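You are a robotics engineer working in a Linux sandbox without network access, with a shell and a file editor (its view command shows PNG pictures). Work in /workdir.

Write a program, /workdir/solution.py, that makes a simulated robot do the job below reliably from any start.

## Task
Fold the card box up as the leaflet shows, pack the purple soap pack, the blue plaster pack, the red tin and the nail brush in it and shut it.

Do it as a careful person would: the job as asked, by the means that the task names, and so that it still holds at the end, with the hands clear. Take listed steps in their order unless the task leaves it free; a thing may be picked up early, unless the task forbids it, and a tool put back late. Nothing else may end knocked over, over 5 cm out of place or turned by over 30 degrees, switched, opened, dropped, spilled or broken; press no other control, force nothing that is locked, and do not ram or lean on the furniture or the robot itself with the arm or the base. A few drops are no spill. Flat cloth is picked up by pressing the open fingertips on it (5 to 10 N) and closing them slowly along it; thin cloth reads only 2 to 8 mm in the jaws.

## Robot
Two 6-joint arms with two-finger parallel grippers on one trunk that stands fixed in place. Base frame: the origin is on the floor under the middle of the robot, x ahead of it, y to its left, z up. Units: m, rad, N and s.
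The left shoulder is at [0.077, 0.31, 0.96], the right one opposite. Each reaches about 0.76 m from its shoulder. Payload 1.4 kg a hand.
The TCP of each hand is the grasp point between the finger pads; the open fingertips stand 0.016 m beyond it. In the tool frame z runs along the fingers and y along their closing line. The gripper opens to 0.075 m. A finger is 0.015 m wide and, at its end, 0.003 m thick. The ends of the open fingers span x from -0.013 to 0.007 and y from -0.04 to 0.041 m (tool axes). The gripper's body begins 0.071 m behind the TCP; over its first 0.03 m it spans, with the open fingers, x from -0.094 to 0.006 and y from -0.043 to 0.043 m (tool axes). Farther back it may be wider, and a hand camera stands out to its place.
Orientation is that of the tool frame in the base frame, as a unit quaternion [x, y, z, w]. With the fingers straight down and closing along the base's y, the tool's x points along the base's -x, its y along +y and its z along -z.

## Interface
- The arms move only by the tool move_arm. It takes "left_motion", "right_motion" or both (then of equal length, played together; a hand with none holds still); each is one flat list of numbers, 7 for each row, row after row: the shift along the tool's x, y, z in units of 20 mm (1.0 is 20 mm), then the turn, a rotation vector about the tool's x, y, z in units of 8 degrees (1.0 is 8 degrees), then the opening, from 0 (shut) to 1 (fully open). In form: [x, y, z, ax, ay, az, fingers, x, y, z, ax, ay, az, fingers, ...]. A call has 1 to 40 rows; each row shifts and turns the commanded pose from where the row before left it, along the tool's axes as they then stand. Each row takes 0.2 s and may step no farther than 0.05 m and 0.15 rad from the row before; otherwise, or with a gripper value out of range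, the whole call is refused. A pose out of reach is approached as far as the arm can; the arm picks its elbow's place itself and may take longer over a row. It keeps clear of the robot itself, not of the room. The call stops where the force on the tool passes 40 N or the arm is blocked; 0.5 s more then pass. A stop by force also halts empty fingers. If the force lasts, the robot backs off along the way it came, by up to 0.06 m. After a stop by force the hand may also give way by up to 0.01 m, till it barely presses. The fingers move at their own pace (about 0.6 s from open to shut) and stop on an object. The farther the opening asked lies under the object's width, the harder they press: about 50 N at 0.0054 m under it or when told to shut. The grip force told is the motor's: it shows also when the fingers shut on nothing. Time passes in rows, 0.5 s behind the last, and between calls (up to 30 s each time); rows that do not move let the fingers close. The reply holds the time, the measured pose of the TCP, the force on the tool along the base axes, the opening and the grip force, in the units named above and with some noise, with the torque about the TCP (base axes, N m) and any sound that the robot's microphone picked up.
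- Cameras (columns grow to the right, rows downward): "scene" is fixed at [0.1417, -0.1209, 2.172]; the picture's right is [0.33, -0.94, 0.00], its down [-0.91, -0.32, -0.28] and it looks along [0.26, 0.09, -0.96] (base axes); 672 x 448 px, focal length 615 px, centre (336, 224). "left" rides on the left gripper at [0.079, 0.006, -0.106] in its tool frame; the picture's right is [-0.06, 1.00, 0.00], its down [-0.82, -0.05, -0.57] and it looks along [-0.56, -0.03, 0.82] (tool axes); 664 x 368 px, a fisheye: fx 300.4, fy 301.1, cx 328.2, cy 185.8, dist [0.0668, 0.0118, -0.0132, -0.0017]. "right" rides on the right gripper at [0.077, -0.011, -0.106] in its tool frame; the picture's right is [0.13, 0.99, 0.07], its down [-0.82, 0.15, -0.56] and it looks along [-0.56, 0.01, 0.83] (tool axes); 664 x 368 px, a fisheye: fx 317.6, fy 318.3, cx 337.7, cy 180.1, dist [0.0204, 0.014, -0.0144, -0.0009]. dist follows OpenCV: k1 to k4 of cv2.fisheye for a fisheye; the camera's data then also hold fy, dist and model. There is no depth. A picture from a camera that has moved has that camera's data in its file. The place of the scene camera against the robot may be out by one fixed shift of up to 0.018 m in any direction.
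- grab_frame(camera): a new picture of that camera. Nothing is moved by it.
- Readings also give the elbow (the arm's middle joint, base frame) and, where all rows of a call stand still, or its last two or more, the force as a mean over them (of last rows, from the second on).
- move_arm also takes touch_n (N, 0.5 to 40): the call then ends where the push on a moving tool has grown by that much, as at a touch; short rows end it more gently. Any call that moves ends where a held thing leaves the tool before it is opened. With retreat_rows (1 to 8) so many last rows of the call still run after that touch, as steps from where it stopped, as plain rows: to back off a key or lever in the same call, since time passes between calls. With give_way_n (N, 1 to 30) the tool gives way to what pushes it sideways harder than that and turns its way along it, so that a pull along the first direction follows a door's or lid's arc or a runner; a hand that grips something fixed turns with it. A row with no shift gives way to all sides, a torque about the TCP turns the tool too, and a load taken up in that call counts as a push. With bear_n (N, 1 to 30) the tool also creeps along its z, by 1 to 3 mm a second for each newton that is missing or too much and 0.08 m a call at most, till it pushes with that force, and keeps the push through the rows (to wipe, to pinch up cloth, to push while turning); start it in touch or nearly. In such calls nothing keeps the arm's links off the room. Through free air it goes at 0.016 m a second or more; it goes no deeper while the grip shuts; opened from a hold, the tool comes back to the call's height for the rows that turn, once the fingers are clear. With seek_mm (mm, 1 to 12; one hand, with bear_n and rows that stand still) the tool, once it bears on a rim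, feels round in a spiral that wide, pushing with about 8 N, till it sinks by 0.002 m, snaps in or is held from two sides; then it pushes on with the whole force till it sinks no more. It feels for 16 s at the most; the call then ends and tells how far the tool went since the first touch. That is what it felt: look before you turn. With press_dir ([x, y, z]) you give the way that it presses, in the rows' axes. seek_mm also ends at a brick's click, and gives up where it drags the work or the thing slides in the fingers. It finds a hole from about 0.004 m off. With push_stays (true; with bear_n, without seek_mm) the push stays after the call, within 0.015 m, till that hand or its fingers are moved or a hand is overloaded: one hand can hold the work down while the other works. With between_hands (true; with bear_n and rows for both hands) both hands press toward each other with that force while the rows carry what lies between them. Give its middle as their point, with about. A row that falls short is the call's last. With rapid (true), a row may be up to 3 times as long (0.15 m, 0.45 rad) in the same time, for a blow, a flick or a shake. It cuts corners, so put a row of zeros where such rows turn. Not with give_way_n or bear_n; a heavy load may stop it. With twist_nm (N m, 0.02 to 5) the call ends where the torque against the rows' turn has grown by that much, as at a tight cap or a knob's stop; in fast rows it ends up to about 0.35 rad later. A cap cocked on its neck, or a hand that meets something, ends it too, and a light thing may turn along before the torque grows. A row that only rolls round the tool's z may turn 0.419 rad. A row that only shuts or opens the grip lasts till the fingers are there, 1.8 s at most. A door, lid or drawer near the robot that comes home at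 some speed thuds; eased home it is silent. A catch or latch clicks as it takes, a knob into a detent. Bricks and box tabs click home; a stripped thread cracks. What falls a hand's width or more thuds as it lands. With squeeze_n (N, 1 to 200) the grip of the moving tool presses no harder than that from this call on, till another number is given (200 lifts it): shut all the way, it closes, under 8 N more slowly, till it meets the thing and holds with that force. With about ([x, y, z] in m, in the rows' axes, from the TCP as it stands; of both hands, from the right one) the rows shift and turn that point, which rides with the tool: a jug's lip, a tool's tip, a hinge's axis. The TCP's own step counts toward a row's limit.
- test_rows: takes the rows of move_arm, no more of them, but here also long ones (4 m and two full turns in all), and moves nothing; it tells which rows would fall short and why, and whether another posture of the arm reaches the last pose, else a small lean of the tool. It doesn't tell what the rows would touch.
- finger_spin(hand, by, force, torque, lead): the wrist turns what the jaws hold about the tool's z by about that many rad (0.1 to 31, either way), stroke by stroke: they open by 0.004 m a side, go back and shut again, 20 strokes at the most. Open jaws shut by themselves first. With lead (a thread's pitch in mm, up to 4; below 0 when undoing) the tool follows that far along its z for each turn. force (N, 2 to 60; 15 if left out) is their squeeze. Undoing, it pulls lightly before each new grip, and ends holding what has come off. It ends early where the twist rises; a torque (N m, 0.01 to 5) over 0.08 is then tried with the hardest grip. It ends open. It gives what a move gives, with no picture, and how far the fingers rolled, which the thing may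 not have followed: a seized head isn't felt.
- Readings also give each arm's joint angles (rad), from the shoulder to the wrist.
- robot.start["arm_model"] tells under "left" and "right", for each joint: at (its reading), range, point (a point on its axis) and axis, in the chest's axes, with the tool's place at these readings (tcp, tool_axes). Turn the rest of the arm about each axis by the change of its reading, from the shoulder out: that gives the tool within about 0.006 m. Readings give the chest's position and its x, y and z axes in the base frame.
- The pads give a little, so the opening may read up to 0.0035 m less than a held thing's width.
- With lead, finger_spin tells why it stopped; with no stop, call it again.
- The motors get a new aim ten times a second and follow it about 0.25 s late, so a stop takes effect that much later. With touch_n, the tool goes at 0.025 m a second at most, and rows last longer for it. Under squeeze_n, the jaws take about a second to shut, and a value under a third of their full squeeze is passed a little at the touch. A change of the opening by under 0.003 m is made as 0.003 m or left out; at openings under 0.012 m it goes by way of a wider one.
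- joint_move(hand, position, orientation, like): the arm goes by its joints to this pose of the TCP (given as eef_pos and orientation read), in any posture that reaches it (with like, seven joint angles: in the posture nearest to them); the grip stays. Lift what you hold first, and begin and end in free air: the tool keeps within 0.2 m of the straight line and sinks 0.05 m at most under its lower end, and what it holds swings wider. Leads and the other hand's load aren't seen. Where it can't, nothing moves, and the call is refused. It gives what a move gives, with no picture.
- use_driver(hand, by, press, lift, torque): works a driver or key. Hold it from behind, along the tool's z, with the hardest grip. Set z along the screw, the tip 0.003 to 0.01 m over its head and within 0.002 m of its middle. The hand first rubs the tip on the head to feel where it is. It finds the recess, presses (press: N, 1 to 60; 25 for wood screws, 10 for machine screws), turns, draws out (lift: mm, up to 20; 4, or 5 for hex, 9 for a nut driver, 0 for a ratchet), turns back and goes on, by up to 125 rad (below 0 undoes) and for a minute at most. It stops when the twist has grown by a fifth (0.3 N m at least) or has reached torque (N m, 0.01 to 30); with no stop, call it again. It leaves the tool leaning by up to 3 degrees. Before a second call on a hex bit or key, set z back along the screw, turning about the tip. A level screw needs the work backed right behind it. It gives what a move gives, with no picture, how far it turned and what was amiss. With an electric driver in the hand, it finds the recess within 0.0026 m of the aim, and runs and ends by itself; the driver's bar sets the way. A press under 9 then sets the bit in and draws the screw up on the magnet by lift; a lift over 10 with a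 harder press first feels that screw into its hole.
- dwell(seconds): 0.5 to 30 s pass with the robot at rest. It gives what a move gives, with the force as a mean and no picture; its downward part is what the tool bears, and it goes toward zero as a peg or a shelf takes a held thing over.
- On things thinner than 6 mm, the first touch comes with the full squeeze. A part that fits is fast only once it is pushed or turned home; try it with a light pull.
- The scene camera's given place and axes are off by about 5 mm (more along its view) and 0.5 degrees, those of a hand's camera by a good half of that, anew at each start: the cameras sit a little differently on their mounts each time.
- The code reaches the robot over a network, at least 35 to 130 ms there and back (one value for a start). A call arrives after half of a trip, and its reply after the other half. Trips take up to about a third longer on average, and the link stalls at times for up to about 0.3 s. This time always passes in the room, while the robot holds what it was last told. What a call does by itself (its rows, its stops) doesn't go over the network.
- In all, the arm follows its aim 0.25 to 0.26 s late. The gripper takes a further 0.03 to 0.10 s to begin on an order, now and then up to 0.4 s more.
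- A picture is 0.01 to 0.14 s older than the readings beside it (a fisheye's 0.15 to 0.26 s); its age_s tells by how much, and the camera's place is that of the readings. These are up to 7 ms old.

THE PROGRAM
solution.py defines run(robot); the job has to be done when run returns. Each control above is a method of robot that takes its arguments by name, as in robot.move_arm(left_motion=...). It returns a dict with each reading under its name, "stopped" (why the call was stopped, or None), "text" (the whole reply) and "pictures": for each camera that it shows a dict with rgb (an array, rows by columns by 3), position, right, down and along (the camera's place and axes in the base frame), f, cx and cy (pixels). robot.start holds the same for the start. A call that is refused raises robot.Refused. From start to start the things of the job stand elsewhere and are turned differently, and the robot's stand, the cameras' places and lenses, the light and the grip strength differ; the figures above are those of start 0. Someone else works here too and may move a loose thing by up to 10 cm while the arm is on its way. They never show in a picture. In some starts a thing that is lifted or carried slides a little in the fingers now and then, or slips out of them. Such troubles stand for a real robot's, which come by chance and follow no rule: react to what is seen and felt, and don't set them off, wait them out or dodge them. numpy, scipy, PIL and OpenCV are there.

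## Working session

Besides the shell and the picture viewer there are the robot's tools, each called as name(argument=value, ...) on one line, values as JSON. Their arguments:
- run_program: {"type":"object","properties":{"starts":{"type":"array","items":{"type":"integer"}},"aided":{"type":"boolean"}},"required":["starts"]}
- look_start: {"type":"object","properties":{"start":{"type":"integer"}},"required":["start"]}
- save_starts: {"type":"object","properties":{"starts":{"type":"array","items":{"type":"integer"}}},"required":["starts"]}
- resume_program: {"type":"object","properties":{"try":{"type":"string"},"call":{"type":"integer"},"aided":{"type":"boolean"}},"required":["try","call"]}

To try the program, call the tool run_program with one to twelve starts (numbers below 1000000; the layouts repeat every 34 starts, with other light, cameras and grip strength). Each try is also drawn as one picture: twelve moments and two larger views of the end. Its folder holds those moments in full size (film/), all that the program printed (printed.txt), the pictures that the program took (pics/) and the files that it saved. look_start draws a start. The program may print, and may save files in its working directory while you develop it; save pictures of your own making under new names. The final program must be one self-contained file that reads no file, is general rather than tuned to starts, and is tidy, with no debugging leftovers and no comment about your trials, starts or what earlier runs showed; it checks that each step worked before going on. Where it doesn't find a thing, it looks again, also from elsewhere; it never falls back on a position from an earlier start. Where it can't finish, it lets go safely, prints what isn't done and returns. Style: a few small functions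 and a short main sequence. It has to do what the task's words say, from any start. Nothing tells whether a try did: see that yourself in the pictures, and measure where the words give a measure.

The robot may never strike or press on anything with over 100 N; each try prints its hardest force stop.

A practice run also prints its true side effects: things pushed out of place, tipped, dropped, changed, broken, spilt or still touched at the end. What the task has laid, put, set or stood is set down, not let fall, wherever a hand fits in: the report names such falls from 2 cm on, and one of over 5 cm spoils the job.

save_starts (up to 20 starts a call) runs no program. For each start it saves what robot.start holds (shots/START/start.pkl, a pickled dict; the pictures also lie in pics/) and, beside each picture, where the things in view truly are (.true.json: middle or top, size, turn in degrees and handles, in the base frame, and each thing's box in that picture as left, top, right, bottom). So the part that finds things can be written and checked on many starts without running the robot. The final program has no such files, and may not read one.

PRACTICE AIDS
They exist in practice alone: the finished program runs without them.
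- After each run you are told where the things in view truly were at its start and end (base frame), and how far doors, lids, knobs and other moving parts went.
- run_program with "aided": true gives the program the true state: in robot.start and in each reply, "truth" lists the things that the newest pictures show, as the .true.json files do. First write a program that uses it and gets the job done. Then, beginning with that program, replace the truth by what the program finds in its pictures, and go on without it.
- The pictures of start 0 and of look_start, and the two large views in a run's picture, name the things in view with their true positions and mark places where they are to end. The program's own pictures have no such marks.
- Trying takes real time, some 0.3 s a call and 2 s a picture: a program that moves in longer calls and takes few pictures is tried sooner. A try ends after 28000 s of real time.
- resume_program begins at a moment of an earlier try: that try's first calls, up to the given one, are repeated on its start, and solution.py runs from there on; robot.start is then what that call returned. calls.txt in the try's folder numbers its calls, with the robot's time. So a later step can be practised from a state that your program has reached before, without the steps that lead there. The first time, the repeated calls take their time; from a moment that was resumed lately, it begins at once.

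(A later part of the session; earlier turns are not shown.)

```bash
cd /workdir; ls -la dev dev/src; wc -l dev/src/*.py dev/*.py
```

```text
dev:
total 88
drwxr-xr-x 4 agent agent 4096 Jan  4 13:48 .
drwxr-xr-x 8 agent agent 4096 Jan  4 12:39 ..
-rw-r--r-- 1 agent agent 3932 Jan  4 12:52 aid.py
-rwxr-xr-x 1 agent agent   99 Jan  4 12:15 b.sh
-rw-r--r-- 1 agent agent  938 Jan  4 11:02 cal0.py
-rw-r--r-- 1 agent agent 1503 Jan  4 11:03 cal1.py
-rw-r--r-- 1 agent agent  214 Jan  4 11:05 cal16.py
-rw-r--r-- 1 agent agent  667 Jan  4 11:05 cal2.py
-rw-r--r-- 1 agent agent  522 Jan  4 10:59 cam0.py
-rw-r--r-- 1 agent agent 2288 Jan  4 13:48 dry.py
-rw-r--r-- 1 agent agent  294 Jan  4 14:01 e1.py
-rw-r--r-- 1 agent agent  635 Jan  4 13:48 e2.py
-rw-r--r-- 1 agent agent 3206 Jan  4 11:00 fit0.py
-rw-r--r-- 1 agent agent  777 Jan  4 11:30 lay.py
-rw-r--r-- 1 agent agent  841 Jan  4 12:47 lg.py
-rw-r--r-- 1 agent agent  693 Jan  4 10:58 mont.py
drwxr-xr-x 2 agent agent 4096 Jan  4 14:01 old
-rwxr-xr-x 1 agent agent  106 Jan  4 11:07 p.sh
-rw-r--r-- 1 agent agent 1012 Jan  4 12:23 self2.py
-rw-r--r-- 1 agent agent  798 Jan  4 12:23 self3.py
drwxr-xr-x 2 agent agent 4096 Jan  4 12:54 src
-rwxr-xr-x 1 agent agent  196 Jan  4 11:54 v.sh

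dev/src:
total 52
drwxr-xr-x 2 agent agent  4096 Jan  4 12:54 .
drwxr-xr-x 4 agent agent  4096 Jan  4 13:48 ..
-rw-r--r-- 1 agent agent  4452 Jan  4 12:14 10_kin.py
-rw-r--r-- 1 agent agent  3309 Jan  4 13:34 20_card.py
-rw-r--r-- 1 agent agent  7797 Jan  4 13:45 30_arm.py
-rw-r--r-- 1 agent agent  6361 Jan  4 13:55 60_bench.py
-rw-r--r-- 1 agent agent 16296 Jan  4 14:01 70_fold.py
  133 dev/src/10_kin.py
   71 dev/src/20_card.py
  149 dev/src/30_arm.py
  126 dev/src/60_bench.py
  335 dev/src/70_fold.py
   70 dev/aid.py
   16 dev/cal0.py
   25 dev/cal1.py
    1 dev/cal16.py
   13 dev/cal2.py
   11 dev/cam0.py
   37 dev/dry.py
    7 dev/e1.py
   11 dev/e2.py
   53 dev/fit0.py
   14 dev/lay.py
   13 dev/lg.py
   13 dev/mont.py
   14 dev/self2.py
   10 dev/self3.py
 1122 total
```

```bash
cd /workdir/dev; cat src/10_kin.py src/20_card.py
```

```text
from itertools import product

import cv2
import numpy as np
from scipy.ndimage import gaussian_filter1d, map_coordinates
from scipy.optimize import least_squares
from scipy.spatial.transform import Rotation


class Trouble(Exception):
    """A step went wrong."""


# ---------------------------------------------------------------- poses (mm, degrees; single or stacked)

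X, Y, Z = np.eye(3)
DOWN = np.diag([-1.0, 1.0, -1.0, 1.0])


def sin(degrees):
    return np.sin(np.radians(degrees))


def cos(degrees):
    return np.cos(np.radians(degrees))


def atan(y, x):
    return np.degrees(np.arctan2(y, x))


def length(v):
    return np.linalg.norm(v, axis=-1)


def unit(v):
    return v / (length(v)[..., None] + 1e-12)


def shift(x=0.0, y=0.0, z=0.0):
    out = np.tile(np.eye(4), np.broadcast(x, y, z).shape + (1, 1))
    out[..., 0, 3], out[..., 1, 3], out[..., 2, 3] = x, y, z
    return out


def turn(axis, degrees):
    cross, angle = np.zeros((4, 4)), np.asarray(degrees, float)[..., None, None]
    cross[[2, 0, 1], [1, 2, 0]] = axis
    cross = cross - cross.T
    return np.eye(4) + sin(angle) * cross + (1 - cos(angle)) * (cross @ cross)


def turn_of(frame):
    return Rotation.from_matrix(frame[:3, :3]).as_rotvec(degrees=True)


def nudge(move, twist):
    return shift(*move) @ turn(unit(twist), length(twist))


def inverse(frame):
    return np.linalg.inv(frame)


def carry(frame, points):
    """Points given in a frame, in that frame's parent."""
    points = np.asarray(points, float)
    origin = frame[..., :3, 3] if points.ndim == 1 else frame[..., None, :3, 3]
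    return points @ np.swapaxes(frame[..., :3, :3], -1, -2) + origin


def blend(a, b, share):
    step = inverse(a) @ b
    return a @ nudge(share * step[:3, 3], share * turn_of(step))


# ---------------------------------------------------------------- arm geometry

SIDE = {"left": 1, "right": -1}
LINKS = [((0, 0, 0), Z), ((20, 0, 0), Y), ((0, 0, 264), Y), ((245, 0, 60), Y), ((0, 0, -74), X), ((0, 0, 0), Z)]
LOW = np.array([-148.0, -88, -88, -178, -88, -118])
HIGH = np.array([148.0, 118, 85, -1, 88, 118])
TIP = shift(z=16)  # the fingertips' frame in the tool frame
FLANGE = shift(-44, 0, -166.3) @ DOWN @ TIP
JAW = 75.0
BULK = np.array(  # the arm as balls (link, centre, radius); the last three are the fingers
    [(6, x, y, -100, 15) for x in (-82, -44, -6) for y in (-32, 32)]
    + [(6, -44, 0, -135, 31), (6, 45, 0, -131, 12), (6, 88, 0, -133, 24), (6, -50, 0, -65, 12)]
    + [(4, 0, 0, -5, 34), (3, 69, 0, -76, 36), (3, 52, 0, -38, 32), (3, 5, 0, 0, 50)]
    + [(2, x, 0, 60, 39) for x in (200, 150, 100, 50)]
    + [(6, -18, 0, -65, 26), (6, -15, 0, -38, 18), (6, -6, 0, -18, 12)],
    float,
)
RADIUS = BULK[:, 4]


def joints_of(reply, side):
    q, s = np.degrees(reply[side + "_joint angles"]), SIDE[side]
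    return np.array([-s * q[0], q[1], q[3] - 90, q[4] - 90, s * (q[5] - 90), s * q[6]])


def tip_of(reply, side):
    twist = Rotation.from_quat(reply[side + "_orientation"]).as_rotvec(degrees=True)
    return nudge(1000 * np.array(reply[side + "_eef_pos"]), twist) @ TIP


def shoulder(side):
    return np.array([60.0, 300 * SIDE[side], 960])


def link_frames(side, joints):
    """The frames of the six joints and, last, of the fingertips."""
    frame, out = shift(*shoulder(side)), []
    for k, (offset, axis) in enumerate(LINKS):
        frame = frame @ shift(*offset) @ turn(axis, joints[..., k])
        out.append(frame)
    return out + [frame @ FLANGE]


def solve_joints(side, tips):
    """Joint angles for fingertip poses and their margin to the limits (negative: out of reach)."""
    flange = tips @ inverse(FLANGE)
    x, y, z = np.moveaxis(flange[..., :3, 3] - shoulder(side), -1, 0)
    m = turn(Z, -atan(y, x)) @ flange
    pitch = atan(m[..., 0, 2], m[..., 2, 2])
    out, up = np.hypot(x, y) - 20 + 74 * sin(pitch), z + 74 * cos(pitch)
    span, upper, fore = np.hypot(out, up), 264, np.hypot(245, 60)
    bend = np.degrees(np.arccos(np.clip((span**2 - upper**2 - fore**2) / (2 * upper * fore), -1, 1)))
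    lift = atan(out, up) - atan(fore * sin(bend), upper + fore * cos(bend))
    elbow = bend - atan(245, 60)
    sway, roll = -atan(m[..., 1, 2], length(m[..., 1, :2])), atan(m[..., 1, 0], m[..., 1, 1])
    joints = np.stack([atan(y, x), lift, elbow, pitch - lift - elbow, sway, roll], axis=-1)
    return joints, np.minimum(np.minimum(joints - LOW, HIGH - joints).min(-1), (upper + fore - span) / 2)


# ---------------------------------------------------------------- the blank
# Its frame: origin in the middle of the bottom, in the card's mid-plane, y toward the lid.

HALF = 1.5  # half the card's thickness
SIDES, WINGS = [("side", 1), ("side", -1)], [("wing", 1), ("wing", -1)]
EARS = [("ear", s, end) for end in (1, -1) for s in (1, -1)]


def mirrored(half):
    return half + [(-x, y) for x, y in half[::-1]]


def cut_pattern():
    """Each panel's parent, a point on its crease, its direction from there and its outline."""
    tabbed = [(37, -187.5), (38, -190.3), (69, -190.3), (70, -187.5), (91.5, -187.5), (94, -139.4)]
    cut = {
        "bottom": (None, (0, 0), X, mirrored([(96.6, -81.6), (96.6, 81.6)])),
        "front": ("bottom", (0, -81.6), -Y, mirrored([(98, -132.7), (98, -81.6)])),
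        "rim": ("front", (0, -132.7), -Y, mirrored([(94, -139.4), (94, -132.7)])),
        "inner": ("rim", (0, -139.4), -Y, mirrored(tabbed)),
        "back": ("bottom", (0, 81.6), Y, mirrored([(98, 81.6), (98, 132.5)])),
        "lid": ("back", (0, 132.5), Y, mirrored([(93.5, 132.5), (93.5, 285.6)])),
        "flap": ("lid", (0, 285.6), Y, mirrored([(88, 285.6), (76.5, 328)])),
    }
    side = np.array([(96.6, -78.3), (147.8, -78.3), (147.8, 78.3), (96.6, 78.3)])
    ear = np.array([(100, 78.3), (145.5, 78.3), (145.5, 119), (135.5, 137), (100, 137)])
    wing = np.array([(92, 140), (103, 143), (113, 151), (125, 167), (135.5, 187), (135.5, 262.5), (92, 279)])
    for s in (1, -1):
        cut["side", s] = ("bottom", (96.6 * s, 0), s * X, side * (s, 1))
        cut["wing", s] = ("lid", (92 * s, 225), s * X, wing * (s, 1))
        for end in (1, -1):
            cut["ear", s, end] = (("side", s), (96.6 * s, 78.3 * end), end * Y, ear * (s, end))
    return cut


CUT = cut_pattern()
PARENT = {name: part[0] for name, part in CUT.items()}
# A crease's frame has x into its panel and z off the card's inner face.
CREASE = {name: shift(*at) @ turn(Z, atan(out[1], out[0])) for name, (_, at, out, _) in CUT.items()}
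OUTLINE = {name: carry(inverse(CREASE[name]), np.pad(part[3], ((0, 0), (0, 1)))) for name, part in CUT.items()}
DEPTH = {name: outline[:, 0].max() for name, outline in OUTLINE.items()} | {"inner": 48.1}


def panel_frames(place, angles):
    """The frame of each panel at its crease, for a blank at this place folded by these angles."""
    frames = {}
    for name, parent in PARENT.items():
        flat = frames[parent] @ inverse(CREASE[parent]) if parent else place @ angles.get("tipped", np.eye(4))
        frames[name] = flat @ CREASE[name] @ turn(-Y, angles.get(name, 0))
    return frames


def card_distance(points, frames):
    """How far each point is from the nearest of these panels."""
    gap = np.full(points.shape[:-1], np.inf)
    for name, frame in frames.items():
        local = carry(inverse(frame), points)
        gap = np.minimum(gap, length(local - np.clip(local, OUTLINE[name].min(0), OUTLINE[name].max(0))))
    return gap - HALF


def springs_to(angle):
    """Where a crease comes to rest after it was bent this far."""
    return 0.635 * angle - 14


def strain(name, angle, rest):
    """The moment (N mm) that holds a crease at this angle."""
    return 0.72 * np.ptp(OUTLINE[name][:, 1]) * np.clip((angle - rest) / (0.5 * rest + 18), -1, 1)
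```

```bash
cd /workdir/dev; cat src/30_arm.py src/60_bench.py
```

```text
# ---------------------------------------------------------------- moving an arm

STIFFNESS = np.radians([80, 80, 80, 10, 10, 10])  # N m a degree
FRICTION = np.array([0.2, 0.18, 0.77, 0.63, 0.63, 0.5])  # degrees that a joint trails its aim


def step(tip, jaw, force=(0, 0, 0), lever=0.0, at=None):
    """A point of a path; the force is exerted at that point, or that far from the middle along the closing line."""
    return tip, jaw, np.r_[force, np.cross(lever * tip[:3, 1] if at is None else at - tip[:3, 3], force) / 1000]


class Arm:
    """One arm. Its soft joints are aimed ahead by their friction and by the load that is wanted."""

    def __init__(self, robot, side):
        self.robot, self.side, self.other, self.adrift = robot, side, None, False
        self.error = np.zeros(15)  # of the joints' zeros, the shoulder's place and the camera's mount
        self.read(robot.start)
        self.jaw = self.width
        self.restart()

    def read(self, reply):
        self.reply, self.joints = reply, joints_of(reply, self.side)
        self.width = 1000 * reply[self.side + "_width"]

    def restart(self):
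        self.aim, self.goal, self.target = tip_of(self.reply, self.side), self.joints, self.tip(self.joints)
        self.lead, self.load = np.zeros(6), np.zeros(6)

    def tip(self, joints, error=None):
        error = self.error if error is None else error
        return shift(*error[6:9]) @ link_frames(self.side, joints + error[:6])[-1]

    def solve(self, tips):
        joints, _ = solve_joints(self.side, shift(*-self.error[6:9]) @ tips)
        joints = joints - self.error[:6]
        return joints, np.minimum(np.minimum(joints - LOW, HIGH - joints).min(-1), (joints[..., 2] + 64) / 2)

    def balls(self, joints):
        frames = link_frames(self.side, joints + self.error[:6])
        return np.stack([carry(frames[int(b[0])], b[1:4]) for b in BULK], axis=-2) + self.error[6:9]

    def levers(self, joints):
        """The joints' torques for each unit of force and moment at the fingertips."""
        *frames, tip = link_frames(self.side, joints)
        axes = np.array([frame[:3, :3] @ axis for frame, (_, axis) in zip(frames, LINKS)])
        return np.c_[np.cross(axes, tip[:3, 3] - np.array(frames)[:, :3, 3]) / 1000, axes]

    def drag(self, joints):
        """The shoulder's friction grows with the weight that it holds out."""
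        frames = link_frames(self.side, joints)
        reach = [length((frames[k][:3, 3] - shoulder(self.side))[:2]) - 20 for k in (2, 3, 4, 6)]
        return FRICTION + np.eye(6)[1] * abs(np.dot(reach, (1.2, 0.48, 1.2, 0.34))) / 1000

    def aim_for(self, tip, load):
        joints, margin = self.solve(tip)
        if margin < -5:
            raise Trouble(f"out of the {self.side} hand's reach")
        drag = self.drag(joints)
        lead = self.lead + 10 * (joints - self.goal)
        self.lead = np.clip(lead, np.minimum(-drag, self.lead), np.maximum(drag, self.lead))
        self.goal, self.target, self.load = joints, tip, load
        aim = joints + self.lead + self.levers(joints) @ load / STIFFNESS
        return link_frames(self.side, np.clip(aim, LOW, HIGH))[-1]

    def note(self, reply):
        cut_short = reply["stopped"] or "out of reach" in reply["text"]
        for arm in (self, self.other):
            arm.read(reply)
            if cut_short:
                arm.restart()
                arm.adrift = True
        if cut_short:
            raise Trouble(reply["stopped"] or f"the {self.side} hand fell short")

    def regain(self):
        """Make the commanded pose known again, after a call that was cut short."""
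        tool = self.aim @ inverse(TIP)
        self.note(self.robot.joint_move(hand=self.side, position=(tool[:3, 3] / 1000).tolist(),
                                        orientation=Rotation.from_matrix(tool[:3, :3]).as_quat().tolist(),
                                        like=self.reply[self.side + "_joint angles"]))
        self.adrift = False

    def send(self, aims, **options):
        """Play a list of (aim, jaw) as rows."""
        rows = []
        for aim, jaw in aims:
            whole = TIP @ inverse(self.aim) @ aim @ inverse(TIP)
            count = int(max(length(whole[:3, 3]) / 45, length(turn_of(whole)) / 8)) + 1
            marks = [blend(np.eye(4), whole, k / count) for k in range(count + 1)]
            for part in inverse(marks[:-1]) @ marks[1:]:
                rows.append([*part[:3, 3] / 20, *turn_of(part) / 8, np.clip(jaw / JAW, 0, 1)])
            self.aim, self.jaw = aim, jaw
        for k in range(0, len(rows), 40):
            reply = self.robot.move_arm(**{self.side + "_motion": np.ravel(rows[k:k + 40]).tolist()}, **options)
            if "left the tool" in (reply["stopped"] or ""):  # also said when card gives way in the jaws: go on
                for arm in (self, self.other):
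                    arm.aim = tip_of(reply, arm.side)
                near = np.argmin([length((aim - self.aim)[:3].ravel() * np.tile((50, 50, 50, 1), 3)) for aim, _ in aims])
                self.other.send([(self.other.aim_for(self.other.target, self.other.load), self.other.jaw)])
                return self.send(aims[near:], **options)
            self.note(reply)

    def move(self, *path, pace=25, **options):
        """Go through these steps in straight lines, pace mm a row."""
        aims, jaw = [], self.jaw
        for tip, opening, load in path:
            start, start_load, way = self.target, self.load, inverse(self.target) @ tip
            count = max(length(way[:3, 3]), abs(opening - jaw)) / pace, length(turn_of(way)) / min(6, pace)
            for share in np.linspace(0, 1, int(max(count)) + 2)[1:]:
                aim = self.aim_for(blend(start, tip, share), start_load + share * (load - start_load))
                aims.append((aim, jaw + share * (opening - jaw)))
            jaw = opening
        self.send(aims + aims[-1:], **options)

    def grip(self, jaw, squeeze=200):
        self.send([(self.aim, jaw)] * 3, squeeze_n=squeeze)

    def settle(self, within=1.5):
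        """Work off what the joints still lack."""
        for _ in range(4):
            if length((self.tip(self.joints) - self.target)[:3, 3]) < within:
                return
            lack, drag = self.goal - self.joints, self.drag(self.goal)
            lead = np.where(np.sign(lack) * self.lead > drag / 2, self.lead + lack, 0.75 * np.sign(lack) * drag)
            self.lead = np.clip(np.where(abs(lack) < 0.08, self.lead, lead), -2 * drag, 2 * drag)
            self.send([(self.aim_for(self.target, self.load), self.jaw)] * 2)

    def insist(self, direction, within=2, tries=8):
        """Push harder in this direction till the fingertips get there."""
        for _ in range(tries):
            lack = (self.target - self.tip(self.joints))[:3, 3] @ direction
            if lack < within:
                return
            self.move((self.target, self.jaw, self.load + np.r_[direction * min(0.2 * lack + 0.3, 1.5), 0, 0, 0]))

    def push(self):
        """The force that the fingertips exert, from how far the joints trail."""
        weight = 1 / (self.drag(self.joints) * STIFFNESS)
        torque = (solve_joints(self.side, self.aim)[0] - self.joints - self.lead) * STIFFNESS
        return np.linalg.lstsq(self.levers(self.joints)[:, :3] * weight[:, None], torque * weight, rcond=None)[0]

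    def stance(self, points, lean=0, sway=0, roll=0):
        """Fingers down at these points, leaning back toward the shoulder and sideways, and rolled."""
        x, y, z = np.moveaxis(np.asarray(points, float), -1, 0)
        bearing = atan(y - shoulder(self.side)[1], x - shoulder(self.side)[0])
        return shift(x, y, z) @ turn(Z, bearing) @ turn(-Y, lean) @ turn(X, sway) @ turn(Z, roll) @ DOWN


# ---------------------------------------------------------------- the two arms at the table

TUCKED = np.array([0.0, 0, 5, -12, 0, 0])  # hand drawn in and up
PLATE = (180, np.inf, 895)  # front and top of what the arms stand on
CLEAR, AMPLE = 5.0, 14.0  # mm of room (or thirds of a degree to a joint's end) that do, and that are plenty


class Bench:
    """The arms, and what is known of the blank and the table."""

    def __init__(self, robot):
        self.robot, self.arms = robot, [Arm(robot, side) for side in SIDE]
        self.arms[0].other, self.arms[1].other = self.arms[::-1]
        self.place, self.angles, self.table = None, dict.fromkeys(PARENT, 0.0), None

    def frames(self, state=None, place=np.eye(4)):
        return panel_frames(place, self.angles | (state or {}))

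    def room(self, arm, joints, place, state=None, fingers=True, avoid=None):
        """The least room round the arm in these postures: to the table, the robot, the card and the balls to avoid."""
        count = len(RADIUS) - 3 * (not fingers)
        balls, radius = arm.balls(joints)[..., :count, :], RADIUS[:count]
        raised = {k: f for k, f in self.frames(state).items() if carry(f, OUTLINE[k])[:, 2].max() > 6}
        gap = card_distance(carry(inverse(place), balls), raised)
        gap = np.minimum(gap, balls[..., 2] - place[2, 3] + 30 * (np.arange(count) >= len(RADIUS) - 3))
        gap = np.minimum(gap, self.table.distance(balls))
        gap = np.minimum(gap, length(np.maximum(balls - PLATE, 0)))
        gap = np.minimum(gap, length((balls - shoulder(arm.side))[..., :2]) - 70 + np.maximum(balls[..., 2] - 1060, 0))
        if avoid is not None:
            apart = length(balls[..., None, None, :] - avoid.reshape(-1, len(RADIUS), 3)) - RADIUS
            gap = np.minimum(gap, apart.min((-1, -2)) - 15)
        return (gap - radius).min(-1)

    def rate(self, arm, ways, states, place, **checks):
        """The room that each way (poses in the blank's frame, one for each state of the card) leaves this arm."""
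        joints, margin = arm.solve(place @ ways)
        score = np.minimum(3 * margin.min(-1), AMPLE)
        for k, state in enumerate(states):
            ok = score > 0
            if ok.any():
                score[ok] = np.minimum(score[ok], self.room(arm, joints[ok, k], place, state, **checks))
        return score

    def choose(self, options, way, states, cost, arms=None, may_slide=True, **checks):
        """The best arm and option for a stroke; the blank is first slid elsewhere if none suits."""
        options, arms = list(options), arms or self.arms
        ways, costs = np.array([way(*option) for option in options]), np.array([cost(*option) for option in options])

        def scores(place):
            return np.array([self.rate(arm, ways, states, place, **checks) for arm in arms])

        for _ in range(3 * may_slide):
            if scores(self.place).max() >= CLEAR:
                break
            slide(self, self.nearest_place(lambda place: scores(place).max()))
        score = scores(self.place)
        if score.max() < 0:
            raise Trouble("no hand gets there")
        a, k = np.unravel_index(np.argmax(score - costs - 10 * np.maximum(CLEAR - score, 0)), score.shape)
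        return arms[a], options[k]

    def nearest_place(self, score):
        moves = np.array(list(product(range(-140, 81, 20), range(-240, 241, 30), range(-64, 65, 8))))
        best = CLEAR, None
        for dx, dy, yaw in moves[np.argsort(length(moves * (1, 1, 4)))]:
            place = shift(dx, dy) @ self.place @ turn(Z, yaw)
            if self.table.takes(self.frames(), self.place, place):
                best = max(best, (score(place), place), key=lambda pair: pair[0])
                if best[0] > 2 * CLEAR:
                    break
        if best[1] is None:
            raise Trouble("no place on the table suits")
        return best[1]

    def travel(self, arm, tip, jaw):
        """Go through free air, drawing the hand in as far as that takes."""
        start, end = arm.goal, arm.solve(tip)[0]
        best = None
        for tuck in (0, 0.2, 0.4, 0.7, 1):
            corners = [start, *(j + tuck * (TUCKED - j) * (0, 1, 1, 1, 1, 0) for j in (start, end)), end]
            path = np.concatenate([np.linspace(a, b, int(abs(b - a).max() / 5) + 2)[1:] for a, b in zip(corners, corners[1:])])
            room = self.room(arm, path, self.place, avoid=arm.other.balls(arm.other.joints))
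            if best is None or room.min() > best[0] + 2:
                best = room.min(), path
            if room.min() >= min(25, room[0] - 1, room[-1] - 1):
                break
        arm.move(*(step(pose, jaw) for pose in arm.tip(best[1])), pace=45)

    def park(self, *arms):
        for arm in arms or self.arms:
            rest = TUCKED + np.eye(6)[0] * 55 * SIDE[arm.side]
            if abs(arm.goal - rest).max() > 8:
                self.travel(arm, arm.tip(rest), arm.jaw)
            if arm.adrift:
                arm.regain()

    def press(self, arm, tip, jaw, force):
        self.travel(arm, shift(z=70) @ tip, jaw)
        arm.move(step(shift(z=12) @ tip, jaw))
        arm.move(step(tip, jaw), step(tip, jaw, force), pace=6)

    def lift(self, arm, height=70):
        tip = arm.tip(arm.joints)
        arm.move(step(tip, arm.jaw), step(shift(z=height) @ tip, arm.jaw), pace=14)

    def hold(self, worker, way, spots, states, force, idle=True):
        """The other hand pins the blank at the first of these spots that leaves the worker its way."""
        arm, local = worker.other, inverse(self.place)

        def poses(k, *stance):
            tip = arm.stance(carry(self.place, (*spots[k], HALF)[:3]), *stance)
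            return [local @ tip] * len(states) + [local @ shift(z=70) @ tip]

        options = product(range(len(spots)), (5, 20, 35), (-25, 0, 25), (-70, -35, 0, 35, 70))
        _, option = self.choose(options, poses, states, lambda k, lean, sway, roll: k + np.hypot(lean, sway) / 20 + abs(roll) / 100,
                                [arm], False, avoid=worker.balls(worker.solve(self.place @ np.array(way))[0]))
        if idle:
            self.park(worker)
        self.press(arm, self.place @ poses(*option)[0], 2, force)

    def let_go(self, worker):
        self.park(worker)
        self.lift(worker.other)
        self.park(worker.other)
```

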